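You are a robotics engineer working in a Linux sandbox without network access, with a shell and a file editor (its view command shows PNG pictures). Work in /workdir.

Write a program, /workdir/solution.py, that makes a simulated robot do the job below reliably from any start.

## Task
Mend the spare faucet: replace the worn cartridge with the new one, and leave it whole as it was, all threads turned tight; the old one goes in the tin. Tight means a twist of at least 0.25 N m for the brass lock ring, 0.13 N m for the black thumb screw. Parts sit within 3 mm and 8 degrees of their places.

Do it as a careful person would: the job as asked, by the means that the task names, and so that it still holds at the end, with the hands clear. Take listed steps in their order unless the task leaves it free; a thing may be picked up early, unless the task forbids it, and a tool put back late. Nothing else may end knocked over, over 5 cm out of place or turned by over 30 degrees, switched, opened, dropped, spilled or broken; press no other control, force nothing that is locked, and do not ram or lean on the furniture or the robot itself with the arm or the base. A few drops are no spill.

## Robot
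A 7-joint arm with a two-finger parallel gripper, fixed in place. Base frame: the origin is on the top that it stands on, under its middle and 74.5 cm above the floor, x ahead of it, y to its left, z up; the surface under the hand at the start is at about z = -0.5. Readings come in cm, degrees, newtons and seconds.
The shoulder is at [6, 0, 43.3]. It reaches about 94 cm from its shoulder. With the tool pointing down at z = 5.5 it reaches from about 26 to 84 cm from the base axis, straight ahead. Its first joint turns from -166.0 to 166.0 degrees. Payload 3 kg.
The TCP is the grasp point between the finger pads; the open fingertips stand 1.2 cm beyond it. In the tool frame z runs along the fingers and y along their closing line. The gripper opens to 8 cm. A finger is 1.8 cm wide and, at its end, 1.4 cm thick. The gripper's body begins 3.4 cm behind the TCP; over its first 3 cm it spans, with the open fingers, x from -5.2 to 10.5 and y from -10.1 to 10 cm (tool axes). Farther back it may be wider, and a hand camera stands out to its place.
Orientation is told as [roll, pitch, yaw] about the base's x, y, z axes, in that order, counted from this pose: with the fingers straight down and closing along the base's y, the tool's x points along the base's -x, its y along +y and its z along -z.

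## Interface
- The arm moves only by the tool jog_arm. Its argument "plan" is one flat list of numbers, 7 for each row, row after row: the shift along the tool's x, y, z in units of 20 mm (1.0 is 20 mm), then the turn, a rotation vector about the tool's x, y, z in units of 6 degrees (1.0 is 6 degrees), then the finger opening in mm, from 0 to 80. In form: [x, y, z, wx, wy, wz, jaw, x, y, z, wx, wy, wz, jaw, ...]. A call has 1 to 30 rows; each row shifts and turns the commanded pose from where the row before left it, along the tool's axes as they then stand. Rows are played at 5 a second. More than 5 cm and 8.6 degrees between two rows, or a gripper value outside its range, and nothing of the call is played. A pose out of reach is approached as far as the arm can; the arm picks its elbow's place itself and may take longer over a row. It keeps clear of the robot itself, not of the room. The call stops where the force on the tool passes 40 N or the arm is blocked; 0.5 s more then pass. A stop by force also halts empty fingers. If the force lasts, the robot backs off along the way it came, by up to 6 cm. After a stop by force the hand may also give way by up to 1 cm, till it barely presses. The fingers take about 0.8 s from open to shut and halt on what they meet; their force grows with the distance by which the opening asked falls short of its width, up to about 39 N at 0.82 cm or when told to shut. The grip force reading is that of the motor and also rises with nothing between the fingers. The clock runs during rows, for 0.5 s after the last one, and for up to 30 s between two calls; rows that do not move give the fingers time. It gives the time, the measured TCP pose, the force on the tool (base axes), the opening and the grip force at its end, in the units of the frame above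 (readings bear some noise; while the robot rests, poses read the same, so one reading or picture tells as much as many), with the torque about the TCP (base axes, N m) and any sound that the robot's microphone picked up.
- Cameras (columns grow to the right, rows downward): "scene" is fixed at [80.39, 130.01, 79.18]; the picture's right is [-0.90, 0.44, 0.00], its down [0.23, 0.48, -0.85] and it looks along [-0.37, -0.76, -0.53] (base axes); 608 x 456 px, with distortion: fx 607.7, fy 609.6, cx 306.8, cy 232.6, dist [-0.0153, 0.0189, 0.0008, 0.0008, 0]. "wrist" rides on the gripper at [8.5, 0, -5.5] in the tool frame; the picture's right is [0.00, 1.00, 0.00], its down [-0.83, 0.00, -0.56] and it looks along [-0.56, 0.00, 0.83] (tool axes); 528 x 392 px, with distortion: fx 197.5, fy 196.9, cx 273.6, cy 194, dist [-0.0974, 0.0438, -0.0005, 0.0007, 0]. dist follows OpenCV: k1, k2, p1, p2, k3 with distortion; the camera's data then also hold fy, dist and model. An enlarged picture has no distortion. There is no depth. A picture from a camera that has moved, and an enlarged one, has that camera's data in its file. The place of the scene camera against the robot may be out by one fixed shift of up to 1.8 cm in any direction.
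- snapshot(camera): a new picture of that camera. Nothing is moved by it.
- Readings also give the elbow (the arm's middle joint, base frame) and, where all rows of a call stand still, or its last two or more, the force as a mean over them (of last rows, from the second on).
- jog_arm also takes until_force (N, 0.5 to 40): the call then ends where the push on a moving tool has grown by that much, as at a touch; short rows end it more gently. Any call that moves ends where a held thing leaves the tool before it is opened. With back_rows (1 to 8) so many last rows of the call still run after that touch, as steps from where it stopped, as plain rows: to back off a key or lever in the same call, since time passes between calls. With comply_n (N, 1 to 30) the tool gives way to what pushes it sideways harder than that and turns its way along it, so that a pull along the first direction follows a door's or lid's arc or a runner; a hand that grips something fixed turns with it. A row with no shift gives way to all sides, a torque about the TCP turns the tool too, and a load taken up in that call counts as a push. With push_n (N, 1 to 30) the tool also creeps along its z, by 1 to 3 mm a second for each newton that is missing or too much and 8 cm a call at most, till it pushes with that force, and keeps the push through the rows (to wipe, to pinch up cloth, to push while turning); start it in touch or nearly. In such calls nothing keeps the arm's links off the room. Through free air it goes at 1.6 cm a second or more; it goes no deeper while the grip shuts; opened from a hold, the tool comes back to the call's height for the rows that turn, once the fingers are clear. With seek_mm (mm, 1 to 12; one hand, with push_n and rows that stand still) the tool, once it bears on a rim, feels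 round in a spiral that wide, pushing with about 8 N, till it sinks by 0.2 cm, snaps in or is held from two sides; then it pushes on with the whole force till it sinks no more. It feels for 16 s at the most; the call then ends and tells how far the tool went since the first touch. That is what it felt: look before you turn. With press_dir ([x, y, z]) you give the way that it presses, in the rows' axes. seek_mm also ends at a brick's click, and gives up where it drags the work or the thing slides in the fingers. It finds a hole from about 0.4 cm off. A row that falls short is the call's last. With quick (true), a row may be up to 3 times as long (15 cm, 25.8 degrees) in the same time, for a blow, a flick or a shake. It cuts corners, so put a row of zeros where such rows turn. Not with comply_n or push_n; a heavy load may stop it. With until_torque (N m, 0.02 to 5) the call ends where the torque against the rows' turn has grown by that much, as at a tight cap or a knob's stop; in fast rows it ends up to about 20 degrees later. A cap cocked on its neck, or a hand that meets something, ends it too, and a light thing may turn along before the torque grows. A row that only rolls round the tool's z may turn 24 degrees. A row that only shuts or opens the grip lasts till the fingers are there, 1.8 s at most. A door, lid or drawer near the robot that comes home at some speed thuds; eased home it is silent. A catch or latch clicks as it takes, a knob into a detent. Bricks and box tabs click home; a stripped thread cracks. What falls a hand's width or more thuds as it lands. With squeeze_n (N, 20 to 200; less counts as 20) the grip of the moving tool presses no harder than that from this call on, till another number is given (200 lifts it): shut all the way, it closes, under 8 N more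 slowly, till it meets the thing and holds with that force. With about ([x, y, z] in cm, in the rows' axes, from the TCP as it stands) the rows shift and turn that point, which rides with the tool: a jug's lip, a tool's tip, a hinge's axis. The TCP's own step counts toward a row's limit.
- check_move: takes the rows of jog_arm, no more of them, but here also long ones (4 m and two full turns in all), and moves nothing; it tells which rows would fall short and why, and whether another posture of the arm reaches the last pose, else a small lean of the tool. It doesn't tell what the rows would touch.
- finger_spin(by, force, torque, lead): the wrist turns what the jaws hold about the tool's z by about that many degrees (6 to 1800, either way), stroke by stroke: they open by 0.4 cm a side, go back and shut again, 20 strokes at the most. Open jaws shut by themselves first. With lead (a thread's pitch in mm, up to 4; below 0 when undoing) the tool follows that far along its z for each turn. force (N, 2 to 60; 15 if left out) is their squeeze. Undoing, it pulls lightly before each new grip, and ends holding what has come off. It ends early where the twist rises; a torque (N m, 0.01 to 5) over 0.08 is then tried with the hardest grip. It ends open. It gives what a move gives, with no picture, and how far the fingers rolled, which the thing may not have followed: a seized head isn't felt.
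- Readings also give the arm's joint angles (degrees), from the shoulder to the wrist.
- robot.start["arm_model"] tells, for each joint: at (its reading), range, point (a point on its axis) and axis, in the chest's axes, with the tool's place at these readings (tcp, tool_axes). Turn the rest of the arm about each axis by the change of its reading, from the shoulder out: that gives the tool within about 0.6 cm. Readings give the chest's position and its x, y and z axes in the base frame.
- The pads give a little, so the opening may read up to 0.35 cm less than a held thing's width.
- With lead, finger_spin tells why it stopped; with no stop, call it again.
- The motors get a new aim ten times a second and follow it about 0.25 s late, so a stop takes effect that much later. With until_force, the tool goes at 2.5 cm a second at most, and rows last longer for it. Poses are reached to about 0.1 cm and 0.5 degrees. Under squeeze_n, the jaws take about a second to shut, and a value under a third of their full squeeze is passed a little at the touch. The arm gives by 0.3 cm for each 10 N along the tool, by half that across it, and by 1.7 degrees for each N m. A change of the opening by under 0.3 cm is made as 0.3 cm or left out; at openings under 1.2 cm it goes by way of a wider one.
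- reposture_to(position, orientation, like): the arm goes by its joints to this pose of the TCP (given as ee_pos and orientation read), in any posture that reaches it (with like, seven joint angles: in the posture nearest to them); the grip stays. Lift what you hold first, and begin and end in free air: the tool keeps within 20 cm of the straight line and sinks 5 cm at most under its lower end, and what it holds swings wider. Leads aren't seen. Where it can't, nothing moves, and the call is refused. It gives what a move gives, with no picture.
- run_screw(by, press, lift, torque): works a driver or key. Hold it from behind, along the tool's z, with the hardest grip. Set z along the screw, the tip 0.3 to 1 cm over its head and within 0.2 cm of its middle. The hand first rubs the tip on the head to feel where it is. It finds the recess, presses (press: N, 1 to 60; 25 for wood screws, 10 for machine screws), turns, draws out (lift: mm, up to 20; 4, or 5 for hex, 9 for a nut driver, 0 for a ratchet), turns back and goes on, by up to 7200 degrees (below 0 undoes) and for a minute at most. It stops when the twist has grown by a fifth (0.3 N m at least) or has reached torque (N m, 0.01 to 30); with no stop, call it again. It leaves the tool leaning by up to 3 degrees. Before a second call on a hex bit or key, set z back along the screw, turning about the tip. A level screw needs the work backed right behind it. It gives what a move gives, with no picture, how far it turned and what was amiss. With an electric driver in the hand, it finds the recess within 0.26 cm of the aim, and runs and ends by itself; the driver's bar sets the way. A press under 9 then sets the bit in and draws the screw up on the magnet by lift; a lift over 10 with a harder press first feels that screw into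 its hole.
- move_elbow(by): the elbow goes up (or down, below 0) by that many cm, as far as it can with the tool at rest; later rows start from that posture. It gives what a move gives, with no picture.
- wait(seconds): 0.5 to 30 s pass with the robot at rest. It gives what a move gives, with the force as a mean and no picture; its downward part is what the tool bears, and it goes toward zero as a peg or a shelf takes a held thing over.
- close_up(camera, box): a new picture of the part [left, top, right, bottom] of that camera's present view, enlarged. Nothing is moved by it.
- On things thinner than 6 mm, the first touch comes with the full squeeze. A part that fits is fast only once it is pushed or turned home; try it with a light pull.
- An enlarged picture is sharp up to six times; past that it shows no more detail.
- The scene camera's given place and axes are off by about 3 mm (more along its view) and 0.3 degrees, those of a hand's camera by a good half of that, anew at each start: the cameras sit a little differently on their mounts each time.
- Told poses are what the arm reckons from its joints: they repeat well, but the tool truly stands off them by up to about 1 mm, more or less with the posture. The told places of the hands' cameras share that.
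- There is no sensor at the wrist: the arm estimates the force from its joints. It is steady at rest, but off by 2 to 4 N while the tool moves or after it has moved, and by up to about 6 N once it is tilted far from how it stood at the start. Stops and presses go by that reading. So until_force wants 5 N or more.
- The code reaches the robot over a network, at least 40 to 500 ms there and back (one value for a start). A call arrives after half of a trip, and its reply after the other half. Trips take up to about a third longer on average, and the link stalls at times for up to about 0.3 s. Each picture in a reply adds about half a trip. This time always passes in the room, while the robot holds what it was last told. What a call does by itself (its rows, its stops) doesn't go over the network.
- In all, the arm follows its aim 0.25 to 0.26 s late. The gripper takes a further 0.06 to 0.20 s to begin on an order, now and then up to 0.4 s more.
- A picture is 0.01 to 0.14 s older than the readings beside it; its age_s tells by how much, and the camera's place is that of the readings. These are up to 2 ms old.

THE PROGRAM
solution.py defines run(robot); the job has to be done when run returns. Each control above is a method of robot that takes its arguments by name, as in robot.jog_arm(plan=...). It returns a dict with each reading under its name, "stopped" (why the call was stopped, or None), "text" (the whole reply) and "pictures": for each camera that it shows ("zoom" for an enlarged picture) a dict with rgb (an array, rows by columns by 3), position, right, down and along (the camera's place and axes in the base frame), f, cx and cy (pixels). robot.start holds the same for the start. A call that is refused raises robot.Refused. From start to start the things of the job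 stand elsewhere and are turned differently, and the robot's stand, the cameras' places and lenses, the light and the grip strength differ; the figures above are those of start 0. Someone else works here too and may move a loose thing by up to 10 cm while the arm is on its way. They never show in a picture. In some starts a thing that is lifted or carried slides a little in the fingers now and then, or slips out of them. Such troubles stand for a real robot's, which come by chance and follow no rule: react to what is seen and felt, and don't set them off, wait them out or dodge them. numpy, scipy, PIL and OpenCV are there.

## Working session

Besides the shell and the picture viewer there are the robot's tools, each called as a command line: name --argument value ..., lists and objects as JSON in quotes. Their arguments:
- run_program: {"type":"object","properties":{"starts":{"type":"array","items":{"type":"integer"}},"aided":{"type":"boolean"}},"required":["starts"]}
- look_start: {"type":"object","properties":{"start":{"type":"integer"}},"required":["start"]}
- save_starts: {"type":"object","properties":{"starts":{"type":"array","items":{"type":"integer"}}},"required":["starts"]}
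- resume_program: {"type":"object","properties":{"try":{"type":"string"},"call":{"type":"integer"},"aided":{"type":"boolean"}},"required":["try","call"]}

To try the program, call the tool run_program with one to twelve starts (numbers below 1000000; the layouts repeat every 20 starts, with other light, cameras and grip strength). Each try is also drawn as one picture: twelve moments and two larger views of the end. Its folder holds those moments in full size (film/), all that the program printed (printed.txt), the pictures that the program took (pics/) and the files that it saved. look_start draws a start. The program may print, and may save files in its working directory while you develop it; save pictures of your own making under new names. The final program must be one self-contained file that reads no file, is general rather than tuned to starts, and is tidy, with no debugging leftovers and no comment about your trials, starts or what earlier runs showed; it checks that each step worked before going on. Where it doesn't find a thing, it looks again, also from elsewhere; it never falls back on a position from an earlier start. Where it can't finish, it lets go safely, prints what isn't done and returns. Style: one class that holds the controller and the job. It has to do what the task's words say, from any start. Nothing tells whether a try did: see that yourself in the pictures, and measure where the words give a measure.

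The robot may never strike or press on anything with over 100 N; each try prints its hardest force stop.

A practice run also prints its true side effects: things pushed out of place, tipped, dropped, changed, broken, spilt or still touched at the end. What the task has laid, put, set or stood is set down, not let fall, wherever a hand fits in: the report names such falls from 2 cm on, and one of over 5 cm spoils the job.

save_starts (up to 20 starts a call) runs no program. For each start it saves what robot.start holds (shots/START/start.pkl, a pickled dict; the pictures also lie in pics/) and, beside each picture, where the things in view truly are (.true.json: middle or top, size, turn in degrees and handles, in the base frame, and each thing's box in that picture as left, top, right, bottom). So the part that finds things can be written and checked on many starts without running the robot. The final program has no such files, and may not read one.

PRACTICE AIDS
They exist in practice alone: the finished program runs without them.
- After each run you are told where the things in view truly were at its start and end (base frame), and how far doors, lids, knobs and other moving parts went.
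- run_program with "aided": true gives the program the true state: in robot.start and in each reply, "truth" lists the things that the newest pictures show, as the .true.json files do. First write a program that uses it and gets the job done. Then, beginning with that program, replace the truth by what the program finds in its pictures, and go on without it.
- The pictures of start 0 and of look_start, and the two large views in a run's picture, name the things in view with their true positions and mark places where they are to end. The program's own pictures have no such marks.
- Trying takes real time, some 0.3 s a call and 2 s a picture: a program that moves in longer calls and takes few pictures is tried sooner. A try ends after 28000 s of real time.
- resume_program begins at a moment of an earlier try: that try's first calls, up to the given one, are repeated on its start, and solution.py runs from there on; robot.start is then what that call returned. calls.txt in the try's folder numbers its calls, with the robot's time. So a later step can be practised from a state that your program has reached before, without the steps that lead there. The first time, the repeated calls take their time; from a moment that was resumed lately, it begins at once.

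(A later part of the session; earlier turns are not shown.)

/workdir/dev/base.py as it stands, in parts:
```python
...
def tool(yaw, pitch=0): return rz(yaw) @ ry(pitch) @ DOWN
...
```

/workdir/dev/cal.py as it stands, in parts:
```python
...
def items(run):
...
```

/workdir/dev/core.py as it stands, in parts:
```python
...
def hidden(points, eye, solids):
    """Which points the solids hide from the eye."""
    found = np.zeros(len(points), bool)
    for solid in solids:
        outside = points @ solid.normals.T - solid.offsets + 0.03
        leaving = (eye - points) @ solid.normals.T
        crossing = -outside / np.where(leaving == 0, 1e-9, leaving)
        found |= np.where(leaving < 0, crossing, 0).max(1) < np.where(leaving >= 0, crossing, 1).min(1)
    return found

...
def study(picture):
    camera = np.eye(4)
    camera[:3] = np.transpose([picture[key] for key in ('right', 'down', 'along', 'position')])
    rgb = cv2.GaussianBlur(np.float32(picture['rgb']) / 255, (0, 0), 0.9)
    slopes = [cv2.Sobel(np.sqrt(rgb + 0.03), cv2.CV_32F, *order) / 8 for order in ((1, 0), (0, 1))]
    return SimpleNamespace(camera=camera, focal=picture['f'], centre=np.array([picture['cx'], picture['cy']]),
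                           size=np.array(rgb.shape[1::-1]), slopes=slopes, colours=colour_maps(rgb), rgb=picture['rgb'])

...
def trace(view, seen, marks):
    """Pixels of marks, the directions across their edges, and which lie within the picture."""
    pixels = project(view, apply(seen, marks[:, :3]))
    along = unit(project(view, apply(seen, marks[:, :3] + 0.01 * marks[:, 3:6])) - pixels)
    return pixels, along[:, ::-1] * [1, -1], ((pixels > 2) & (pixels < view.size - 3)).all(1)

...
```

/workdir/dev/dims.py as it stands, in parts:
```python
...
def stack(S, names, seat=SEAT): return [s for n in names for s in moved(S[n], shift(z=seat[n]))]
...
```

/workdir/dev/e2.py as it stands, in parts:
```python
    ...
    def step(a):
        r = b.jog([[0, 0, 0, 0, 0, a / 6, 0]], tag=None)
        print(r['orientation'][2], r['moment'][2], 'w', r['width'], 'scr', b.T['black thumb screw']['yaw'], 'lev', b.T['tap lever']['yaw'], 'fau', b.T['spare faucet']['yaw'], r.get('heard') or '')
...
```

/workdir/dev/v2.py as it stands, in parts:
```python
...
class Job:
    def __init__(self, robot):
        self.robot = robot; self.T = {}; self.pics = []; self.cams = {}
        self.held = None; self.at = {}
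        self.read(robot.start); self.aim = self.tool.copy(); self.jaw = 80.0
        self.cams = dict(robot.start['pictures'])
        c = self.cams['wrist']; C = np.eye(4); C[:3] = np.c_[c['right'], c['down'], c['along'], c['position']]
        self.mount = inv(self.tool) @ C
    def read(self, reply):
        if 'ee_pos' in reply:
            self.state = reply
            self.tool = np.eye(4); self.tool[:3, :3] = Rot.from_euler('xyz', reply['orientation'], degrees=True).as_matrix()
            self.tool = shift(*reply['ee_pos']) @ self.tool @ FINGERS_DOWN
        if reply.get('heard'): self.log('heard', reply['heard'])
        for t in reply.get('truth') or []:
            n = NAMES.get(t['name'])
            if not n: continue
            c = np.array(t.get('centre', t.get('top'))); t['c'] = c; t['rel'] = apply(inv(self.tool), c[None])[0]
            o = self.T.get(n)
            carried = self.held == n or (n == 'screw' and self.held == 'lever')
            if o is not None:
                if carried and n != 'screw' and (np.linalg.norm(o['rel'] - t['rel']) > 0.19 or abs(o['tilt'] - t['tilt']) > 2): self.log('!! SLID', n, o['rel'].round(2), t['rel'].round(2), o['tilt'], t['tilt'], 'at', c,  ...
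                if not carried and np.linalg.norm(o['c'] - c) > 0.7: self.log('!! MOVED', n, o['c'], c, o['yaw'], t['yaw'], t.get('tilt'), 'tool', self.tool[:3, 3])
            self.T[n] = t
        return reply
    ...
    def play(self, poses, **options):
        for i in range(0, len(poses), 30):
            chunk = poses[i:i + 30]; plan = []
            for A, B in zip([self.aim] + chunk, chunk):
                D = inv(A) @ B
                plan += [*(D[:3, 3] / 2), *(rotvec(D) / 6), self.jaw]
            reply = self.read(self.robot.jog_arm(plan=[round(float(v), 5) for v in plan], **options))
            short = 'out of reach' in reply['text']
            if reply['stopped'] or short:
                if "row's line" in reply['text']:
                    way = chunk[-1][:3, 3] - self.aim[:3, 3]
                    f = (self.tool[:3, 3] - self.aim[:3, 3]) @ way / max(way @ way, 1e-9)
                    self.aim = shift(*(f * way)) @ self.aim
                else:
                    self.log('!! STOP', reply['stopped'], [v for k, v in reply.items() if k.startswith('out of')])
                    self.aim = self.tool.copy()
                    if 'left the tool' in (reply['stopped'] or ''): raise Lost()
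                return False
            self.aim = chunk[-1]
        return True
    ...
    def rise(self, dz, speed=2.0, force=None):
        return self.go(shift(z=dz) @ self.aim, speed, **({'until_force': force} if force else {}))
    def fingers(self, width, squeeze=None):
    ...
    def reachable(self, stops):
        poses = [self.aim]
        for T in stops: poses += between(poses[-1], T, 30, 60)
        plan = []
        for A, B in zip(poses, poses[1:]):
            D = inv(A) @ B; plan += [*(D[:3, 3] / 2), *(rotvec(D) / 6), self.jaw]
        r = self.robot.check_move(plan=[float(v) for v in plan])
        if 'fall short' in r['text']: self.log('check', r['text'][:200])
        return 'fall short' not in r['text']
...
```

View /workdir/m1.png

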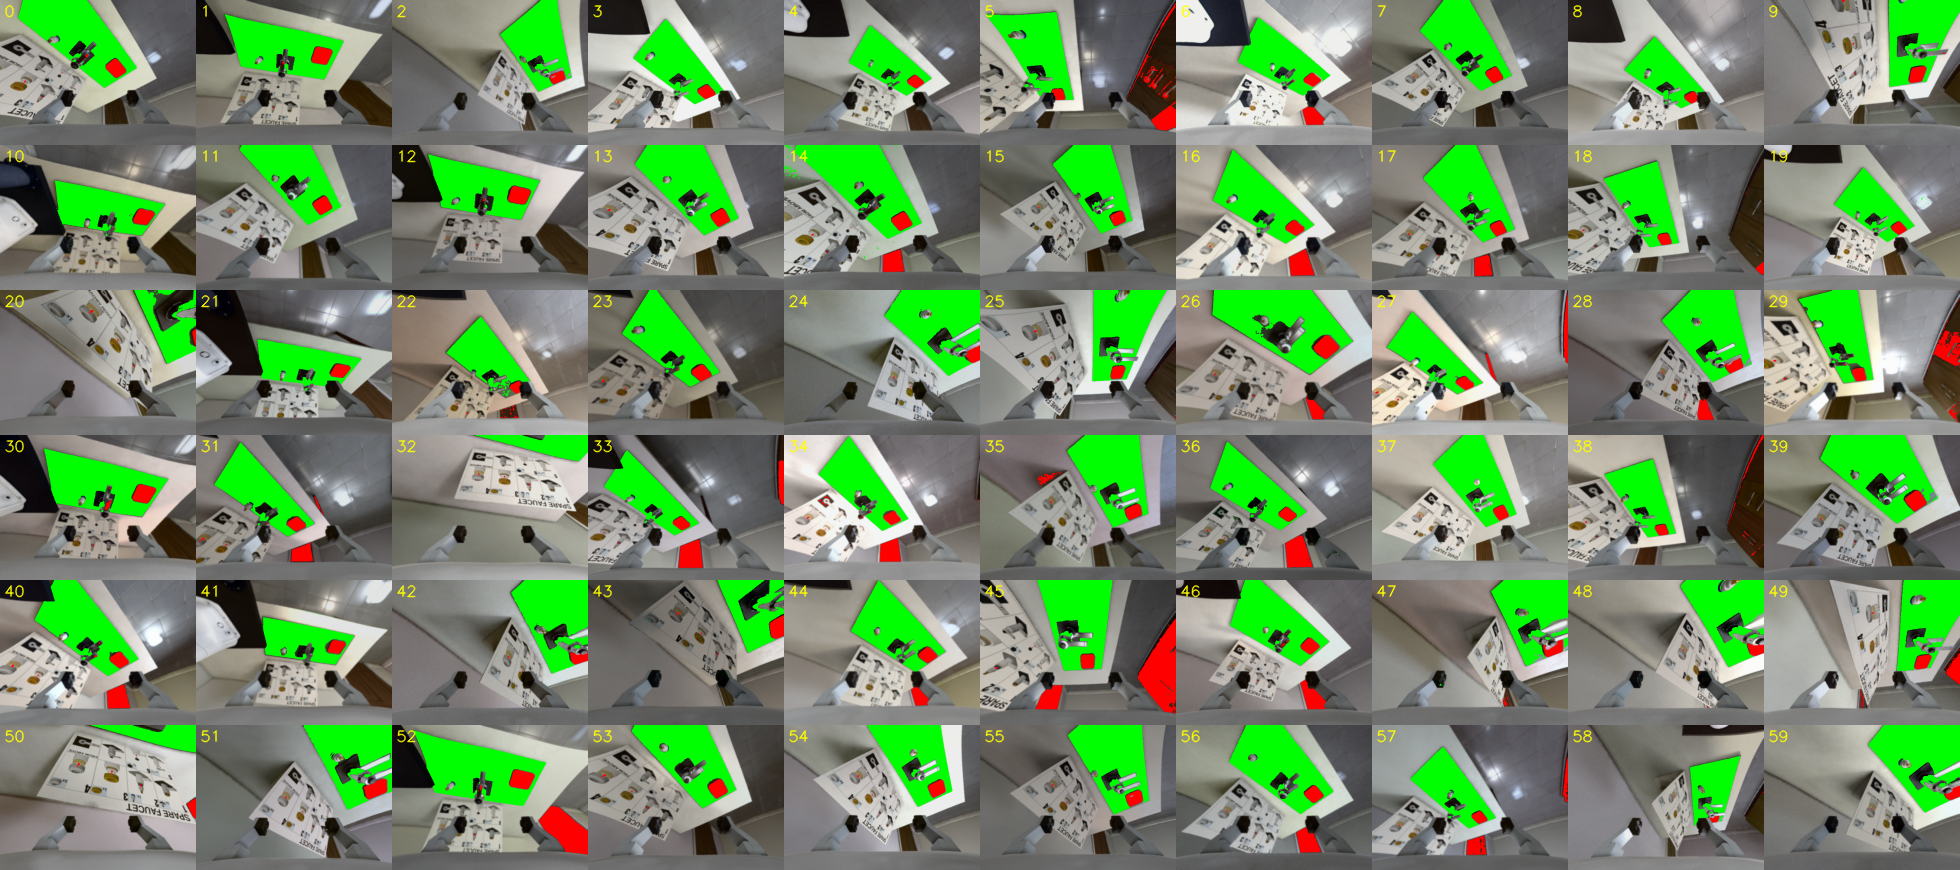

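```bash
mkdir -p /workdir/dev && cat > /workdir/dev/main.py <<'EOF'
"""Mends the spare faucet: strips it, puts the worn cartridge in the tin and rebuilds it round the new one.

Lengths are in cm and angles in degrees; poses are 4 x 4 matrices. Things are modelled as convex solids,
which are matched to the edges and colours of wrist pictures and kept clear of in moves.
"""
from types import SimpleNamespace

import cv2
import numpy as np
from numpy.linalg import inv, norm
from scipy import ndimage
from scipy.spatial.transform import Rotation

# Kinds of marks on a solid: two kinds of edge, then the colours of faces.
CREASE, OUTLINE, PLAIN, BLACK, WHITE, BRASS, BLUE, RED, CHROME, GREEN = range(10)

# Per part, at the nominal size: what carries it and how high; how far above that seat it first meets
# its counterpart, and how far above it is clear; its width and the height of the fingertips in a grip;
# the turns between equal grips and between equal seats; the fingertips' opening, height and force in
# a press on its top.
PARTS = {name: SimpleNamespace(**dict(zip(
    ('carrier', 'seat', 'entry', 'clear', 'width', 'tips', 'grips', 'seats', 'straddle', 'top', 'push'), row)))
    for name, row in {
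        'worn': ('faucet', 6.20, 3.3, 5.1, 0.94, 5.50, 90, 90, 2.8, 4.14, 26),
        'new': ('faucet', 6.20, 3.3, 5.1, 0.94, 5.50, 90, 90, 2.8, 4.14, 26),
        'ring': ('faucet', 9.14, 1.3, 5.4, 4.50, 0.30, 20, 20, 2.8, 1.82, 8),
        'dome': ('faucet', 8.94, 2.0, 5.6, 5.14, 0.45, 20, 20, 2.4, 2.84, 26),
        'lever': ('faucet', 11.93, 1.5, 2.7, 3.65, 0.40, 180, 360, 2.8, 2.02, 10),
        'screw': ('lever', 0.73, 1.3, 2.7, 1.99, 1.50, 20, 20, 0.6, 2.33, 8)}.items()}

# Per thread: its pitch, its length in turns, the twist that counts as tight and the twist to stop at.
THREADS = {'ring': SimpleNamespace(pitch=0.15, turns=3.2, tight=0.25, ample=0.45),
           'screw': SimpleNamespace(pitch=0.07, turns=4.3, tight=0.13, ample=0.35)}

TIP = 1.2           # from the TCP to the fingertips
TIN_RIM = 2.7
TIN_FLOOR = 0.4
GOOD_MATCH = 0.33
SHOULDER = np.array([6.0, 0.0])
FINGERS_DOWN = np.diag([-1.0, 1.0, -1.0, 1.0])
GRID = np.stack(np.meshgrid(np.arange(-40, 100, 0.5), np.arange(-100, 100, 0.5)), -1)


# ---------------------------------------------------------------- poses

def shift(x=0.0, y=0.0, z=0.0):
    pose = np.eye(4)
    pose[:3, 3] = x, y, z
    return pose


def turn(x=0.0, y=0.0, z=0.0):
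    pose = np.eye(4)
    pose[:3, :3] = cv2.Rodrigues(np.radians([x, y, z]))[0]
    return pose


def nudge(by):
    return shift(*by[:3]) @ turn(*by[3:6])


def scaling(factor):
    return np.diag([factor, factor, factor, 1.0])


def apply(pose, points):
    return points @ np.swapaxes(pose[..., :3, :3], -1, -2) + pose[..., None, :3, 3]


def unit(vectors):
    return vectors / np.maximum(norm(vectors, axis=-1, keepdims=True), 1e-9)


def rotvec(pose):
    return Rotation.from_matrix(pose[:3, :3]).as_rotvec(degrees=True)


def heading(pose):
    return np.degrees(np.arctan2(pose[1, 0] - pose[0, 1], pose[0, 0] + pose[1, 1]))


def spacing(first, second):
    """Horizontal distance between two poses."""
    return norm(first[:2, 3] - second[:2, 3])


def radius(pose):
    return norm(pose[:2, 3] - SHOULDER)


def within_radii(pose, least, most):
    """The pose, shifted toward or away from the shoulder until it lies between two radii."""
    return shift(*unit(pose[:2, 3] - SHOULDER) * (np.clip(radius(pose), least, most) - radius(pose))) @ pose


def easy_heading(pose):
    """The tool's heading at which the last joint is in the middle of its range."""
    x, y = pose[:2, 3] - SHOULDER
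    return np.degrees(np.arctan2(y, x)) + 45


def wrist_turn(pose):
    return (heading(pose @ FINGERS_DOWN) - easy_heading(pose) + 180) % 360 - 180


def over(pose, height, wrist):
    """A tool pose with the fingers down, at some height over a pose."""
    place = shift(*pose[:2, 3], pose[2, 3] + height)
    return place @ turn(z=easy_heading(place) + wrist) @ FINGERS_DOWN


def between(start, goal, step, angle=8.0):
    """Tool poses along a straight line, turning the way round that the wrist allows."""
    first, last = (easy_heading(pose) + wrist_turn(pose) for pose in (start, goal))
    lean = rotvec(inv(start) @ turn(z=first - last) @ goal)
    way = goal[:3, 3] - start[:3, 3]
    count = int(max(norm(way) / step, (norm(lean) + abs(last - first)) / angle)) + 1
    poses = []
    for share in np.arange(1, count + 1) / count:
        poses.append(turn(z=share * (last - first)) @ start @ turn(*share * lean))
        poses[-1][:3, 3] = start[:3, 3] + share * way
    return poses


# ---------------------------------------------------------------- solids

def loft(lower, upper, side=PLAIN, cap=PLAIN):
    """The convex solid between two outlines: its face planes, and marks on its edges and coloured faces.

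    A mark is a row of position, direction, the normals of the faces on either side, and kind.
    """
    lower, upper = np.array(lower, float), np.array(upper, float)
    along = np.roll(lower, -1, 0) - lower
    walls = unit(np.cross(along, upper - lower))
    axis = np.tile(unit(np.cross(along[0], along[1])), (len(walls), 1))
    marks = []

    def strew(starts, ends, lefts, rights, kind, pitch):
        for start, end, left, right in zip(starts, ends, lefts, rights):
            count = max(1, round(norm(end - start) / pitch))
            for share in (np.arange(count) + 0.5) / count:
                marks.append([*(start + share * (end - start)), *unit(end - start), *left, *right, kind])

    for rim, facing in ((lower, -axis), (upper, axis)):
        strew(rim, np.roll(rim, -1, 0), walls, facing, CREASE, 0.3)
    strew(lower, upper, walls, np.roll(walls, 1, 0), CREASE if len(walls) == 4 else OUTLINE, 0.3)
    few = slice(None, None, 1 if len(walls) == 4 else 2)
    if side != PLAIN:
        feet, heads = ((rim + np.roll(rim, -1, 0))[few] / 2 for rim in (lower, upper))
        strew(feet, heads, walls[few], walls[few], side, 0.6)
    if cap != PLAIN:
        inner = 0.8 * upper[few] + 0.2 * upper.mean(0)
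        strew(inner, np.roll(inner, -1, 0), axis, axis, cap, 0.6)
    normals = np.vstack([walls, -axis[0], axis[0]])
    offsets = (normals * np.vstack([lower, lower[0], upper[0]])).sum(1)
    return SimpleNamespace(normals=normals, offsets=offsets, marks=np.array(marks))


def rod(z0, z1, r0, r1=None, **colours):
    angles = np.linspace(0, 2 * np.pi, max(12, round(20 * r0)), endpoint=False)
    return loft(*([(r * np.cos(a), r * np.sin(a), z) for a in angles] for z, r in ((z0, r0), (z1, r1 or r0))),
                **colours)


def box(x0, x1, y0, y1, z0, z1, rise=0.0, **colours):
    return loft(*([(x0, y0, z), (x1, y0, z + rise), (x1, y1, z + rise), (x0, y1, z)] for z in (z0, z1)), **colours)


def moved(solids, pose):
    """Solids carried to a pose, which may also scale them."""
    size = norm(pose[:3, 0])
    rotation = pose[:3, :3].T / size
    carried = []
    for solid in solids:
        normals = solid.normals @ rotation
        directions = (solid.marks[:, 3:12].reshape(-1, 3) @ rotation).reshape(-1, 9)
        carried.append(SimpleNamespace(normals=normals, offsets=solid.offsets * size + normals @ pose[:3, 3],
                                       marks=np.c_[apply(pose, solid.marks[:, :3]), directions, solid.marks[:, 12]]))
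    return carried


def skin(solids, stride=1):
    return np.vstack([solid.marks[::stride, :3] for solid in solids])


def distance(points, solids):
    """A lower bound of the distance from each set of points to the solids."""
    return np.min([(points @ solid.normals.T - solid.offsets).max(-1).min(-1) for solid in solids], 0)


def faucet_solids(scale):
    """The shapes of the faucet and its parts, each standing on its origin; spout and handle point along x."""
    def cartridge(foot, shell):
        return [rod(0.64, 1.92, 1.65, side=foot), rod(1.92, 4.14, 1.65, side=shell, cap=shell),
                rod(4.14, 5.49, 1.15, side=shell, cap=shell), box(-0.46, 0.46, -0.46, 0.46, 5.49, 7.21, side=BRASS),
                rod(7.01, 7.21, 0.225)]

    shapes = {
        'faucet': [box(-5.2, 5.2, -5.71, 5.71, 0, 1.28, cap=BLACK), rod(1.28, 1.6, 2.83), rod(1.6, 8.96, 2.57),
                   rod(8.96, 10.07, 1.87, side=BRASS), box(2.2, 11.22, -1.24, 1.24, 4.85, 5.1, 1.55, cap=CHROME)],
        'worn': cartridge(BRASS, BRASS),
        'new': cartridge(BLUE, WHITE),
        'ring': [rod(0, 1.82, 2.16, side=BRASS, cap=BRASS), rod(1.3, 1.82, 1.22)],
        'dome': [rod(0, 2.03, 2.57), rod(2.03, 2.84, 2.57, 1.62, side=CHROME), rod(2.3, 2.84, 1.29)],
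        'lever': [rod(0.06, 1.87, 1.81), rod(1.87, 2.02, 1.81, 1.71, cap=CHROME),
                  box(1.5, 8.3, -0.91, 0.91, 1.43, 1.82, 0.77, cap=CHROME),
                  box(7.23, 7.81, 0.16, 0.74, 2.28, 2.48, 0.065, cap=BLUE),
                  box(7.23, 7.81, -0.74, -0.16, 2.28, 2.48, 0.065, cap=RED)],
        'screw': [rod(0, 1.33, 0.2), rod(1.33, 2.15, 1.04, side=BLACK), rod(2.15, 2.33, 1.04, 0.9, cap=BLACK)]}
    return {name: moved(solids, scaling(scale)) for name, solids in shapes.items()}


def resting_poses(name, scale):
    """The ways in which a thing can stand or lie on a level top, every 30 degrees, centred on the origin."""
    faces = {'faucet': [(shift(), 360)],
             'ring': [(shift(), 30)],
             'dome': [(shift(), 30)],
             'lever': [(shift(-3), 360), (shift(-3, 0, 0.65) @ turn(y=21), 360)],
             'screw': [(shift(-1.5, 0, 1.03 * scale) @ turn(y=90), 360)],
             'new': [(shift(), 90), (shift(-3, 0, 1.65 * scale) @ turn(y=90), 360)]}
    return [turn(z=yaw) @ face for face, period in faces.get(name, faces['new']) for yaw in range(0, period, 30)]


PALM = [box(-5.2, 4, -10.2, 10.2, -11, -3.4), box(4, 11, -2.8, 2.8, -10, -3.4)]
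PALM_IN_VIEW = [box(-2, 2, -10.2, 10.2, -11, -3.65)]
FINGER = [box(-0.9, 0.9, 0, 1.4, -1, TIP), box(-1, 1, 0.6, 3, -3.4, -1)]
STAND = [box(-21, 14.7, -14.7, 21.2, -2, 10.2), box(-10, 15, -10, 10, 10, 52)]


def finger_solids(opening):
    return moved(FINGER, shift(y=opening / 2)) + moved(FINGER, turn(z=180) @ shift(y=opening / 2))


# ---------------------------------------------------------------- pictures

def camera_pose(picture):
    return np.vstack([np.transpose([picture[key] for key in ('right', 'down', 'along', 'position')]), [0, 0, 0, 1]])


def colour_maps(rgb):
    hue, saturation, value = cv2.split(cv2.cvtColor(rgb, cv2.COLOR_RGB2HSV))
    green = (hue > 95) & (hue < 185) & (saturation > 0.08) & (value > 0.06)
    if green.any():
        green &= saturation > 0.45 * np.percentile(saturation[green], 75)
    maps = np.zeros((GREEN + 1, *hue.shape), bool)
    maps[BLACK] = (value < 0.45) & (saturation * value < 0.08) & ~green
    maps[WHITE] = (value > 0.2) & (saturation < 0.3) & ~green
    maps[BRASS] = (hue > 15) & (hue < 80) & (saturation > 0.3)
    maps[BLUE] = (hue > 190) & (hue < 240) & (saturation > 0.35)
    maps[RED] = ((hue > 335) | (hue < 18)) & (saturation > 0.3) & (saturation * value > 0.08)
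    maps[CHROME], maps[GREEN] = ~green, green
    return maps


def edge_strength(slopes, across):
    """How clearly, from 0 to 1, the picture changes in the given directions and not along them."""
    x, y = across[..., :1], across[..., 1:]
    strength = norm(slopes[0] * x + slopes[1] * y, axis=-1) - 1.5 * norm(slopes[1] * x - slopes[0] * y, axis=-1)
    return np.maximum(strength, 0) / (np.maximum(strength, 0) + 0.012)


def edge_distances(slopes):
    """For eight directions, the distance from each pixel to the nearest edge across that direction."""
    rows, columns = np.indices(slopes[0].shape[:2], np.float32)
    maps = []
    for angle in np.arange(8) * np.pi / 8:
        x, y = across = np.float32([np.cos(angle), np.sin(angle)])
        strength = edge_strength(slopes, across)
        beside = np.maximum(cv2.remap(strength, columns + x, rows + y, cv2.INTER_LINEAR),
                            cv2.remap(strength, columns - x, rows - y, cv2.INTER_LINEAR))
        maps.append(cv2.distanceTransform(np.uint8((strength < beside) | (strength < 0.4)), cv2.DIST_L2, 3))
    return np.array(maps)


def study(picture, mount_error, tint):
    """An undistorted picture as a view: its camera, edges and colours."""
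    rgb = cv2.GaussianBlur(np.float32(picture['rgb']) / 255, (0, 0), 0.9)
    slopes = [cv2.Sobel(np.sqrt(rgb + 0.03), cv2.CV_32F, *order) / 8 for order in ((1, 0), (0, 1))]
    return SimpleNamespace(camera=camera_pose(picture) @ mount_error, focal=picture['f'],
                           centre=np.array([picture['cx'], picture['cy']]), size=np.array(rgb.shape[1::-1]),
                           slopes=slopes, distances=edge_distances(slopes),
                           colours=colour_maps(np.minimum(rgb / tint, 1 / tint.max())))


def project(view, points):
    return points[..., :2] / np.maximum(points[..., 2:], 0.1) * view.focal + view.centre


def pixel_indices(view, points):
    """Rows and columns of points in the camera's frame, and which of them lie within the picture."""
    pixels = project(view, points).round().astype(int)
    within = ((pixels >= 0) & (pixels < view.size)).all(-1)
    return pixels[..., 1] * within, pixels[..., 0] * within, within


def hidden(points, eye, solids):
    """Which points the solids hide from the eye."""
    found = np.zeros(len(points), bool)
    for solid in solids:
        outside = points @ solid.normals.T - solid.offsets + 0.03
        leaving = (eye - points) @ solid.normals.T
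        crossing = -outside / np.where(leaving == 0, 1e-9, leaving)
        found |= np.where(leaving < 0, crossing, 0).max(1) < np.where(leaving >= 0, crossing, 1).min(1)
    return found


def visible(view, solids, pose, screens=(), stride=1):
    """The marks of a shape that face the camera and are hidden neither by itself nor by the screens."""
    eye = (inv(pose) @ view.camera)[:3, 3]
    marks = np.vstack([solid.marks for solid in solids])
    left, right = (((eye - marks[:, :3]) * marks[:, i:i + 3]).sum(1) > 0 for i in (6, 9))
    marks = marks[np.where(marks[:, 12] == OUTLINE, left ^ right, left | right)][::stride]
    marks = marks[~hidden(marks[:, :3], eye, solids)]
    return marks[~hidden(apply(pose, marks[:, :3]), view.camera[:3, 3], screens)]


def trace(view, pose, marks):
    """Pixels of marks, the directions across their edges, and which lie within the picture."""
    seen = inv(view.camera) @ pose
    pixels = project(view, apply(seen, marks[:, :3]))
    along = unit(project(view, apply(seen, marks[:, :3] + 0.01 * marks[:, 3:6])) - pixels)
    return pixels, along[:, ::-1] * [1, -1], ((pixels > 2) & (pixels < view.size - 3)).all(1)


def nearest_edges(view, pixels, across, spread):
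    """How far across each mark the likeliest edge lies, and how well it fits."""
    steps = np.arange(-2.5 * spread - 2, 2.5 * spread + 2, 0.5)
    probes = np.float32(pixels[:, None] + steps[:, None] * across[:, None])
    slopes = [cv2.remap(slope, probes, None, cv2.INTER_CUBIC) for slope in view.slopes]
    strength = edge_strength(slopes, across[:, None])
    weights = strength * (strength == ndimage.maximum_filter1d(strength, 5)) * np.exp(-0.5 * (steps / spread) ** 2)
    return weights ** 3 @ steps / ((weights ** 3).sum(1) + 1e-9), weights.max(1)


def rough_match(view, poses, marks):
    """Quick scores of many poses of a shape."""
    kinds = marks[:, 12].astype(int)
    across = trace(view, poses[0], marks)[1]
    ways = np.round(np.arctan2(across[:, 1], across[:, 0]) * 8 / np.pi).astype(int) % 8
    rows, columns, within = pixel_indices(view, apply(inv(view.camera) @ poses, marks[:, :3]))

    def mean(values, chosen):
        return np.where(within, values, 0.4)[:, chosen].sum(1) / max(chosen.sum(), 1)

    edges = mean(np.exp(-view.distances[ways, rows, columns] ** 2 / 18), kinds <= OUTLINE)
    return edges * (0.3 + 0.7 * mean(view.colours[kinds, rows, columns], kinds > OUTLINE))


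def match(view, pose, marks):
    """How well, from 0 to 1, the edges and colours of a view agree with a shape at a pose."""
    kinds = marks[:, 12].astype(int)
    pixels, across, within = trace(view, pose, marks)
    edge, face = within & (kinds <= OUTLINE), within & (kinds > OUTLINE)
    if edge.sum() < 15 or not face.any() or within.mean() < 0.5:
        return 0.0
    columns, rows = pixels[face].round().astype(int).T
    weights = nearest_edges(view, pixels[edge], across[edge], 1.5)[1]
    return weights.sum() / (len(weights) + 5) * (0.3 + 0.7 * view.colours[kinds[face], rows, columns].mean())


def polish(sights, place, found, slack, spreads):
    """Improve the parameters of the pose place(view, parameters) by drawing marks onto edges in some views."""
    for spread in spreads:
        rows, gaps = [np.diag(1 / slack)], [-found / slack]
        for view, marks in sights:
            pixels, across, within = trace(view, place(view, found), marks)
            edge = within & (marks[:, 12] <= OUTLINE)
            if edge.any():
                offsets, weights = nearest_edges(view, pixels[edge], across[edge], spread)
                weights = np.sqrt(weights) / (1.5 * spread)
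                poses = inv(view.camera) @ [place(view, found + step) for step in 1e-4 * np.eye(len(slack))]
                motion = project(view, apply(poses, marks[edge, :3])) - pixels[edge]
                rows.append(((motion * across[edge]).sum(-1) * 1e4 * weights).T)
                gaps.append(offsets * weights)
        found = found + np.linalg.lstsq(np.vstack(rows), np.concatenate(gaps), rcond=None)[0]
    return found


def locate(view, solids, guesses, scatter, screens, pivot=None):
    """The best score and pose of a shape near some guesses.

    scatter tells how far it may be shifted along and turned about the axes of the pivot; without a
    pivot, these are the base's axes through the shape's middle.
    """
    scatter = np.maximum(scatter, 1e-3)
    draws = np.random.default_rng(0).uniform(-1, 1, (4000, 6)) * scatter
    draws[0] = 0
    nudges = np.array([nudge(draw) for draw in draws])
    points = skin(solids)
    found = []
    for guess in guesses:
        outer = shift(*apply(guess, points).mean(0)) if pivot is None else pivot
        inner = inv(outer) @ guess
        marks = visible(view, solids, guess, stride=len(points) // 700 + 1)
        scores = rough_match(view, outer @ nudges @ inner, marks)
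        found += [(scores[i], outer, draws[i], inner) for i in np.argsort(-scores)[:24 // len(guesses) + 3]]
    for count, spreads in ((24, (5, 4, 3, 2, 1.5)), (3, (2, 1.5, 1.5, 1.5))):
        best, found = sorted(found, key=lambda entry: -entry[0])[:count], []
        for _, outer, by, inner in best:
            marks = visible(view, solids, outer @ nudge(by) @ inner, screens)
            by = polish([(view, marks)], lambda _, by: outer @ nudge(by) @ inner, by, scatter / 2, spreads)
            found.append((match(view, outer @ nudge(by) @ inner, marks), outer, by, inner))
    score, outer, by, inner = max(found, key=lambda entry: entry[0])
    return score, outer @ nudge(by) @ inner


def chart(view, colour, height, screens):
    """A map of the grid at some height: 1 where the view shows a colour, -1 another, 0 nothing."""
    points = np.insert(GRID.reshape(-1, 2), 2, height, 1)
    rows, columns, shown = pixel_indices(view, apply(inv(view.camera), points))
    shown[shown] = ~hidden(points[shown], view.camera[:3, 3], screens)
    return (shown * (2 * view.colours[colour, rows, columns] - 1)).reshape(GRID.shape[:2])


def patches(mask):
    """The grid points of each connected patch of a map, largest first, without specks and threads."""
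    labels, count = ndimage.label(ndimage.binary_opening(mask, np.ones((2, 2))))
    return sorted((GRID[labels == label + 1] for label in range(count)), key=len, reverse=True)


def rectangle(points, height):
    """The pose, with x along the short side, and the half sizes of the least rectangle round some points."""
    centre, sizes, angle = cv2.minAreaRect(np.float32(points))
    return shift(*centre, height) @ turn(z=angle + 90 * (sizes[0] > sizes[1])), np.sort(sizes) / 2


def inside(points, frame, half_sizes):
    """Which level points lie in a rectangle."""
    return (abs((points - frame[:2, 3]) @ frame[:2, :2]) < half_sizes).all(-1)


class FaucetMender:
    """The arm's controller, its knowledge of where things are, and the job."""

    def __init__(self, robot):
        self.robot = robot
        self.state = self.tool = None
        self.read(robot.start)
        self.aim, self.opening = self.tool, 8.0
        self.lens = robot.start['pictures']['wrist']
        self.mount, self.mount_error = inv(self.tool) @ camera_pose(self.lens), np.eye(4)
        grey_palm = np.float32(self.lens['rgb'][-15:]).mean((0, 1))
        self.tint = grey_palm / grey_palm.mean()
        self.view = None
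        self.floor, self.scale, self.solids = 0.4, 1.0, faucet_solids(1.0)
        self.furniture = list(STAND)
        self.board = self.board_size = self.tin_size = None
        # Each thing's carrier and its pose on that; chains of carriers end in 'room', 'hand' or 'lost'.
        self.places = {name: (part.carrier, shift(z=part.seat)) for name, part in PARTS.items() if name != 'new'}
        self.places['faucet'] = self.places['new'] = 'lost', self.tool

    # ------------------------------------------------------------ where things are

    def chain(self, name):
        """A thing and all that carry it."""
        return [name, *self.chain(self.places[name][0])] if name in self.places else [name]

    def pose(self, name):
        if name not in self.places:
            return self.tool if name == 'hand' else np.eye(4)
        carrier, relative = self.places[name]
        return self.pose(carrier) @ relative

    def note(self, name, carrier, pose=None):
        self.places[name] = carrier, inv(self.pose(carrier)) @ (self.pose(name) if pose is None else pose)

    def held(self):
        return next((name for name, (carrier, _) in self.places.items() if carrier == 'hand'), None)

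    def seat(self, name):
        return self.pose(PARTS[name].carrier) @ shift(z=PARTS[name].seat * self.scale)

    def height(self, name):
        """How far a part stands above its seat."""
        return self.pose(name)[2, 3] - self.seat(name)[2, 3]

    def shape(self, name, without=()):
        """The solids of a thing and of what it carries, in its own frame."""
        solids = list(self.solids.get(name, []))
        for load, (carrier, relative) in self.places.items():
            if carrier == name and load not in without:
                solids += moved(self.shape(load, without), relative)
        return solids

    def in_tin(self, point):
        return 'tin' in self.places and inside(point, self.pose('tin'), self.tin_size - 1)

    # ------------------------------------------------------------ moving

    def read(self, reply):
        self.state = reply
        self.tool = shift(*reply['ee_pos'])
        self.tool[:3, :3] = Rotation.from_euler('xyz', reply['orientation'], degrees=True).as_matrix()
        self.tool = self.tool @ FINGERS_DOWN

    def rows(self, poses):
        steps = [inv(start) @ goal for start, goal in zip([self.aim, *poses], poses)]
        return [float(value) for step in steps for value in (*step[:3, 3] / 2, *rotvec(step) / 6, 10 * self.opening)]

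    def play(self, poses, **options):
        """Lead the commanded pose through some poses; False where a touch ends the move early."""
        for first in range(0, len(poses), 30):
            chunk = poses[first:first + 30]
            self.read(self.robot.jog_arm(plan=self.rows(chunk), **options))
            reason = self.state['stopped'] or ('out of reach' if 'out of reach' in self.state['text'] else '')
            if "row's line" in reason:
                way = unit((chunk[-1] - self.aim)[:3, 3])
                self.aim = shift(*way * (way @ (self.tool - self.aim)[:3, 3])) @ self.aim
                return False
            self.aim = self.tool if reason or 'seek_mm' in options else chunk[-1]
            if self.held() and ('left the tool' in reason or self.state['width'] < 0.5):
                self.note(self.held(), 'lost')
                raise RuntimeError('a part slipped out of the fingers')
            if reason and 'seek_mm' not in options:
                raise RuntimeError(reason)
        return True

    def go(self, goal, speed=10.0, force=None):
        return self.play(between(self.aim, goal, speed / 5), **({'until_force': force} if force else {}))

    def steer(self, goal, speed, force):
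        """Go to a goal, making up for how far the tool now stands off its commanded pose."""
        return self.go(goal @ inv(self.tool) @ self.aim, speed, force)

    def rise(self, by, speed=8.0, force=None):
        return self.go(shift(z=by) @ self.aim, speed, force)

    def roll(self, angle, speed=75.0):
        """Turn about the tool's axis; positive is clockwise from above."""
        count = int(np.ceil(5 * abs(angle) / speed))
        self.play([self.aim @ turn(z=angle * (i + 1) / count) for i in range(count)])

    def fingers(self, opening, squeeze=200):
        self.opening = min(opening, 8.0)
        self.play([self.aim], squeeze_n=squeeze)

    def clearance(self, poses, target=None):
        """The hand's least gap to anything, at each pose; the fingers and their load may touch the target."""
        loads = [solid.marks[:, :3] for solid in self.shape('hand')]
        front = finger_solids(max(self.opening, self.state['width']))
        front += [box(*np.c_[load.min(0), load.max(0)].ravel()) for load in loads]
        hand = skin(PALM + front, 4)
        things = [(skin(solids, 5), side) for solids, side in
                  ((self.shape('room'), PALM), (self.shape('room', [target]), front)) if solids]
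        gaps = []
        for pose in poses:
            points = apply(pose, hand)
            gaps.append(min(distance(points, self.furniture),
                            4 * (apply(pose, skin(PALM + front[:4]))[:, 2].min() - self.floor) + 0.4,
                            *(distance(apply(inv(pose), thing), side) for thing, side in things)))
        return np.array(gaps)

    def reachable(self, stops):
        poses = []
        for start, goal in zip([self.aim, *stops], stops):
            poses += between(start, goal, 30, 60)
        return 'fall short' not in self.robot.check_move(plan=self.rows(poses))['text']

    def route(self, goal, then):
        """The lowest clear way up, across and down to a goal, if the arm can follow it and go on from there."""
        ends = self.clearance([self.aim, goal]) - 0.2
        needs = min(1.0, ends[0]), min(1.8, *ends), min(1.0, ends[1])
        lowest = max(self.aim[2, 3], goal[2, 3])
        refusals = 0
        for height in np.arange(lowest, max(lowest + 1, 30), 2):
            nearest = np.interp(height, [7, 12, 17], [25, 29, 31])
            stops = [within_radii(shift(z=height - end[2, 3]) @ end, nearest, 78) for end in (self.aim, goal)] + [goal]
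            if all(self.clearance(between(start, end, 1.5)).min() > need
                   for start, end, need in zip([self.aim, *stops], stops, needs)):
                if self.reachable([*stops, *then]):
                    return stops
                refusals += 1
                if refusals == 2:
                    break
        return None

    def raise_elbow(self):
        """Bring the elbow back over the line from shoulder to wrist when it has wandered sideways."""
        x, y = unit((self.tool @ shift(z=-20))[:2, 3] - SHOULDER)
        if abs((self.state['elbow'][:2] - SHOULDER) @ [-y, x]) > 6 and self.tool[2, 2] < -0.99:
            self.read(self.robot.move_elbow(by=20))

    def travel(self, goal, then=()):
        """Go through free air to a goal; False, without a move, where there is no way."""
        stops = self.route(goal, then)
        if stops is None:
            return False
        self.play([pose for start, end in zip([self.aim, *stops], stops) for pose in (*between(start, end, 2.5), end)])
        self.raise_elbow()
        drift = inv(self.aim) @ self.tool
        self.aim = self.aim @ nudge(0.25 * np.r_[drift[:3, 3], rotvec(drift)])
        return True

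    def approach(self, goals, costs, lift, target=None):
        """Hover over the best of some tool poses that is clear and within reach; tell which it is."""
        usable = [i for i, goal in enumerate(goals) if abs(wrist_turn(goal)) < 150 and goal[2, 2] < -0.55]
        costs = {i: costs[i] + (wrist_turn(goals[i]) / 70) ** 2 for i in usable}
        usable = sorted(usable, key=costs.get)[:300]
        gaps = dict(zip(usable, self.clearance([goals[i] for i in usable], target)))
        for i in sorted((i for i in usable if gaps[i] > 0.5), key=lambda i: costs[i] + 3 * max(0, 1.6 - gaps[i]))[:16]:
            if self.travel(shift(z=lift) @ goals[i], [shift(z=-0.5) @ goals[i]]):
                return i
        raise RuntimeError('no clear way within reach')

    # ------------------------------------------------------------ looking

    def look(self, points=None, margin=0.0):
        """Take a new wrist view: of everything, or enlarged round some points."""
        size = np.array(self.lens['rgb'].shape[1::-1])
        middle = half = size / 2
        if points is not None:
            seen = apply(inv(self.tool @ self.mount), points)
            depths = np.maximum(seen[:, 2:], 3)
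            rays = np.clip(seen[:, :2] / depths, -1.6, 1.6)
            bend = np.polyval([*self.lens['dist'][1::-1], 1], (rays ** 2).sum(1, keepdims=True))
            pixels = rays * bend * self.lens['f'] + [self.lens['cx'], self.lens['cy']]
            border = margin * self.lens['f'] / depths
            low, high = np.clip([(pixels - border).min(0), (pixels + border).max(0)], 0, size)
            half = size / 2 * max(*(high - low) / size, 1 / 6)
            middle = np.clip((low + high) / 2, half, size - half)
        frame = [int(round(value)) for value in (*middle - half, *middle + half)]
        picture = self.robot.close_up(camera='wrist', box=frame)['pictures']['zoom']
        self.view = study(picture, self.mount_error, self.tint)
        return self.view

    def screens(self, name=None):
        """The solids that may hide a thing."""
        hand = PALM_IN_VIEW + finger_solids(self.state['width']) + self.shape('hand', [name])
        return moved(hand, self.tool) + self.shape('room', [name, 'tin'])

    def see(self, name, scatter, guesses=None):
        """Look for a thing near its known pose or some guesses; note its pose if it is there."""
        guesses = guesses or [self.pose(name)]
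        solids, carrier = self.shape(name), self.places[name][0]
        view = self.look(apply(np.array(guesses), skin(solids, 5)).reshape(-1, 3), 1 + scatter[0])
        score, pose = locate(view, solids, guesses, scatter, self.screens(name),
                             self.tool if carrier == 'hand' else None)
        if score > GOOD_MATCH:
            self.note(name, 'room' if carrier == 'lost' else carrier, pose)
        return score > GOOD_MATCH

    def see_standing(self, name):
        """Look for a thing that should stand or lie where it was."""
        return self.see(name, [1.2, 1.2, 0.02, 0, 0, {'ring': 0, 'dome': 0, 'faucet': 12}.get(name, 25)])

    def see_held(self):
        """Measure how the held part sits in the fingers, where it may have slid."""
        name = self.held()
        spin = 12 if name == 'lever' else 1
        return self.see(name, [0.4, 0.05, 0.5, 1, 7, spin]) or self.see(name, [0.8, 0.1, 1, 2, 25, 2 * spin])

    def overviews(self, near):
        """Views from above, first of a place and then of the rest of the board."""
        local = np.clip((inv(self.board) @ near)[:2, 3], 9 - self.board_size, self.board_size - 9)
        for x, y in (local, (0, 0), (0, self.board_size[1] / 2), (0, -self.board_size[1] / 2)):
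            for wrist in (0, -110, 110):
                if self.travel(over(within_radii(self.board @ shift(x, y), 38, 70), 27, wrist)):
                    yield self.look()

    def search(self, name):
        """Find a thing among the patches on the board that neither its colour nor known things explain."""
        self.note(name, 'lost')
        last = self.pose(name)
        on_board = inside(GRID, self.board, self.board_size - 1.2)
        for view in self.overviews(last):
            if name in PARTS and spacing(last, self.seat(name)) < 3:
                perches = [shift(*self.seat(name)[:3, 3] + [0, 0, z]) @ turn(z=heading(last)) for z in range(4)]
                if self.see(name, [0.3, 0.3, 0.6, 10, 10, 20], perches):
                    return self.note(name, PARTS[name].carrier)
            green, red = (chart(view, colour, self.floor + 1, self.screens()) for colour in (GREEN, RED))
            odd = [patch for patch in patches(on_board & (green < 0) & (red < 0)) if len(patch) > 5][:6]
            if name == 'faucet':
                odd = patches(on_board & (chart(view, BLACK, self.floor + 1, self.screens()) > 0))[:2]
            for patch in odd:
                x, y = middle = (patch.min(0) + patch.max(0)) / 2
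                ground = shift(x, y, self.floor + TIN_FLOOR * self.in_tin(middle))
                span = np.clip(np.ptp(patch, axis=0).max() / 3, 1.5, 5)
                guesses = [ground @ rest for rest in resting_poses(name, self.scale)]
                if self.see(name, [span, span, 0.7 if name == 'faucet' and self.scale == 1 else 0.02, 0, 0, 16], guesses):
                    return None
        raise RuntimeError(f'the {name} part is nowhere to be seen')

    def see_tin(self, view):
        """Find the tin as the large red patch on the board."""
        red = chart(view, RED, self.floor + TIN_RIM, self.screens()) > 0
        for patch in patches(red & inside(GRID, self.board, self.board_size + 6))[:1]:
            frame, half_sizes = rectangle(patch, self.floor)
            if 3.2 < half_sizes[0] and half_sizes[1] < 8:
                x, y = self.tin_size = half_sizes
                self.solids['tin'] = [box(-x, x, -y, y, 0, TIN_RIM)]
                self.note('tin', 'room', frame)
                return True
        return False

    def find_tin(self):
        if not any(map(self.see_tin, self.overviews(self.pose('tin') if 'tin' in self.places else self.board))):
            raise RuntimeError('the tin is nowhere to be seen')

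    def find_board(self):
        """Swing round high above the top until the green board shows, then chart it from over its middle."""
        self.rise(38 - self.aim[2, 3])
        for swing in (0, 35, -35, -35, 35, 35, 35):
            self.go(over(within_radii(turn(z=swing) @ self.aim, 42, 42), 0, -45))
            found = patches(chart(self.look(), GREEN, self.floor, self.screens()) > 0)
            if found and len(found[0]) > 1200:
                break
        else:
            raise RuntimeError('the board is nowhere to be seen')
        votes = 0
        for wrist in (-135, -45, 45, 135):
            self.go(over(within_radii(shift(*found[0].mean(0)), 42, 65), 38, wrist))
            votes += chart(self.look(), GREEN, self.floor, self.screens())
        self.board, self.board_size = rectangle(patches(votes > 0)[0], self.floor)

    def calibrate(self):
        """Measure the faucet's pose and size, and the camera's error on its mount, from views all round."""
        sights, rows, eyes = [], [], []
        for height, wrist in ((28, 60), (20, 125), (20, 40), (20, -45), (20, -130), (28, -120)):
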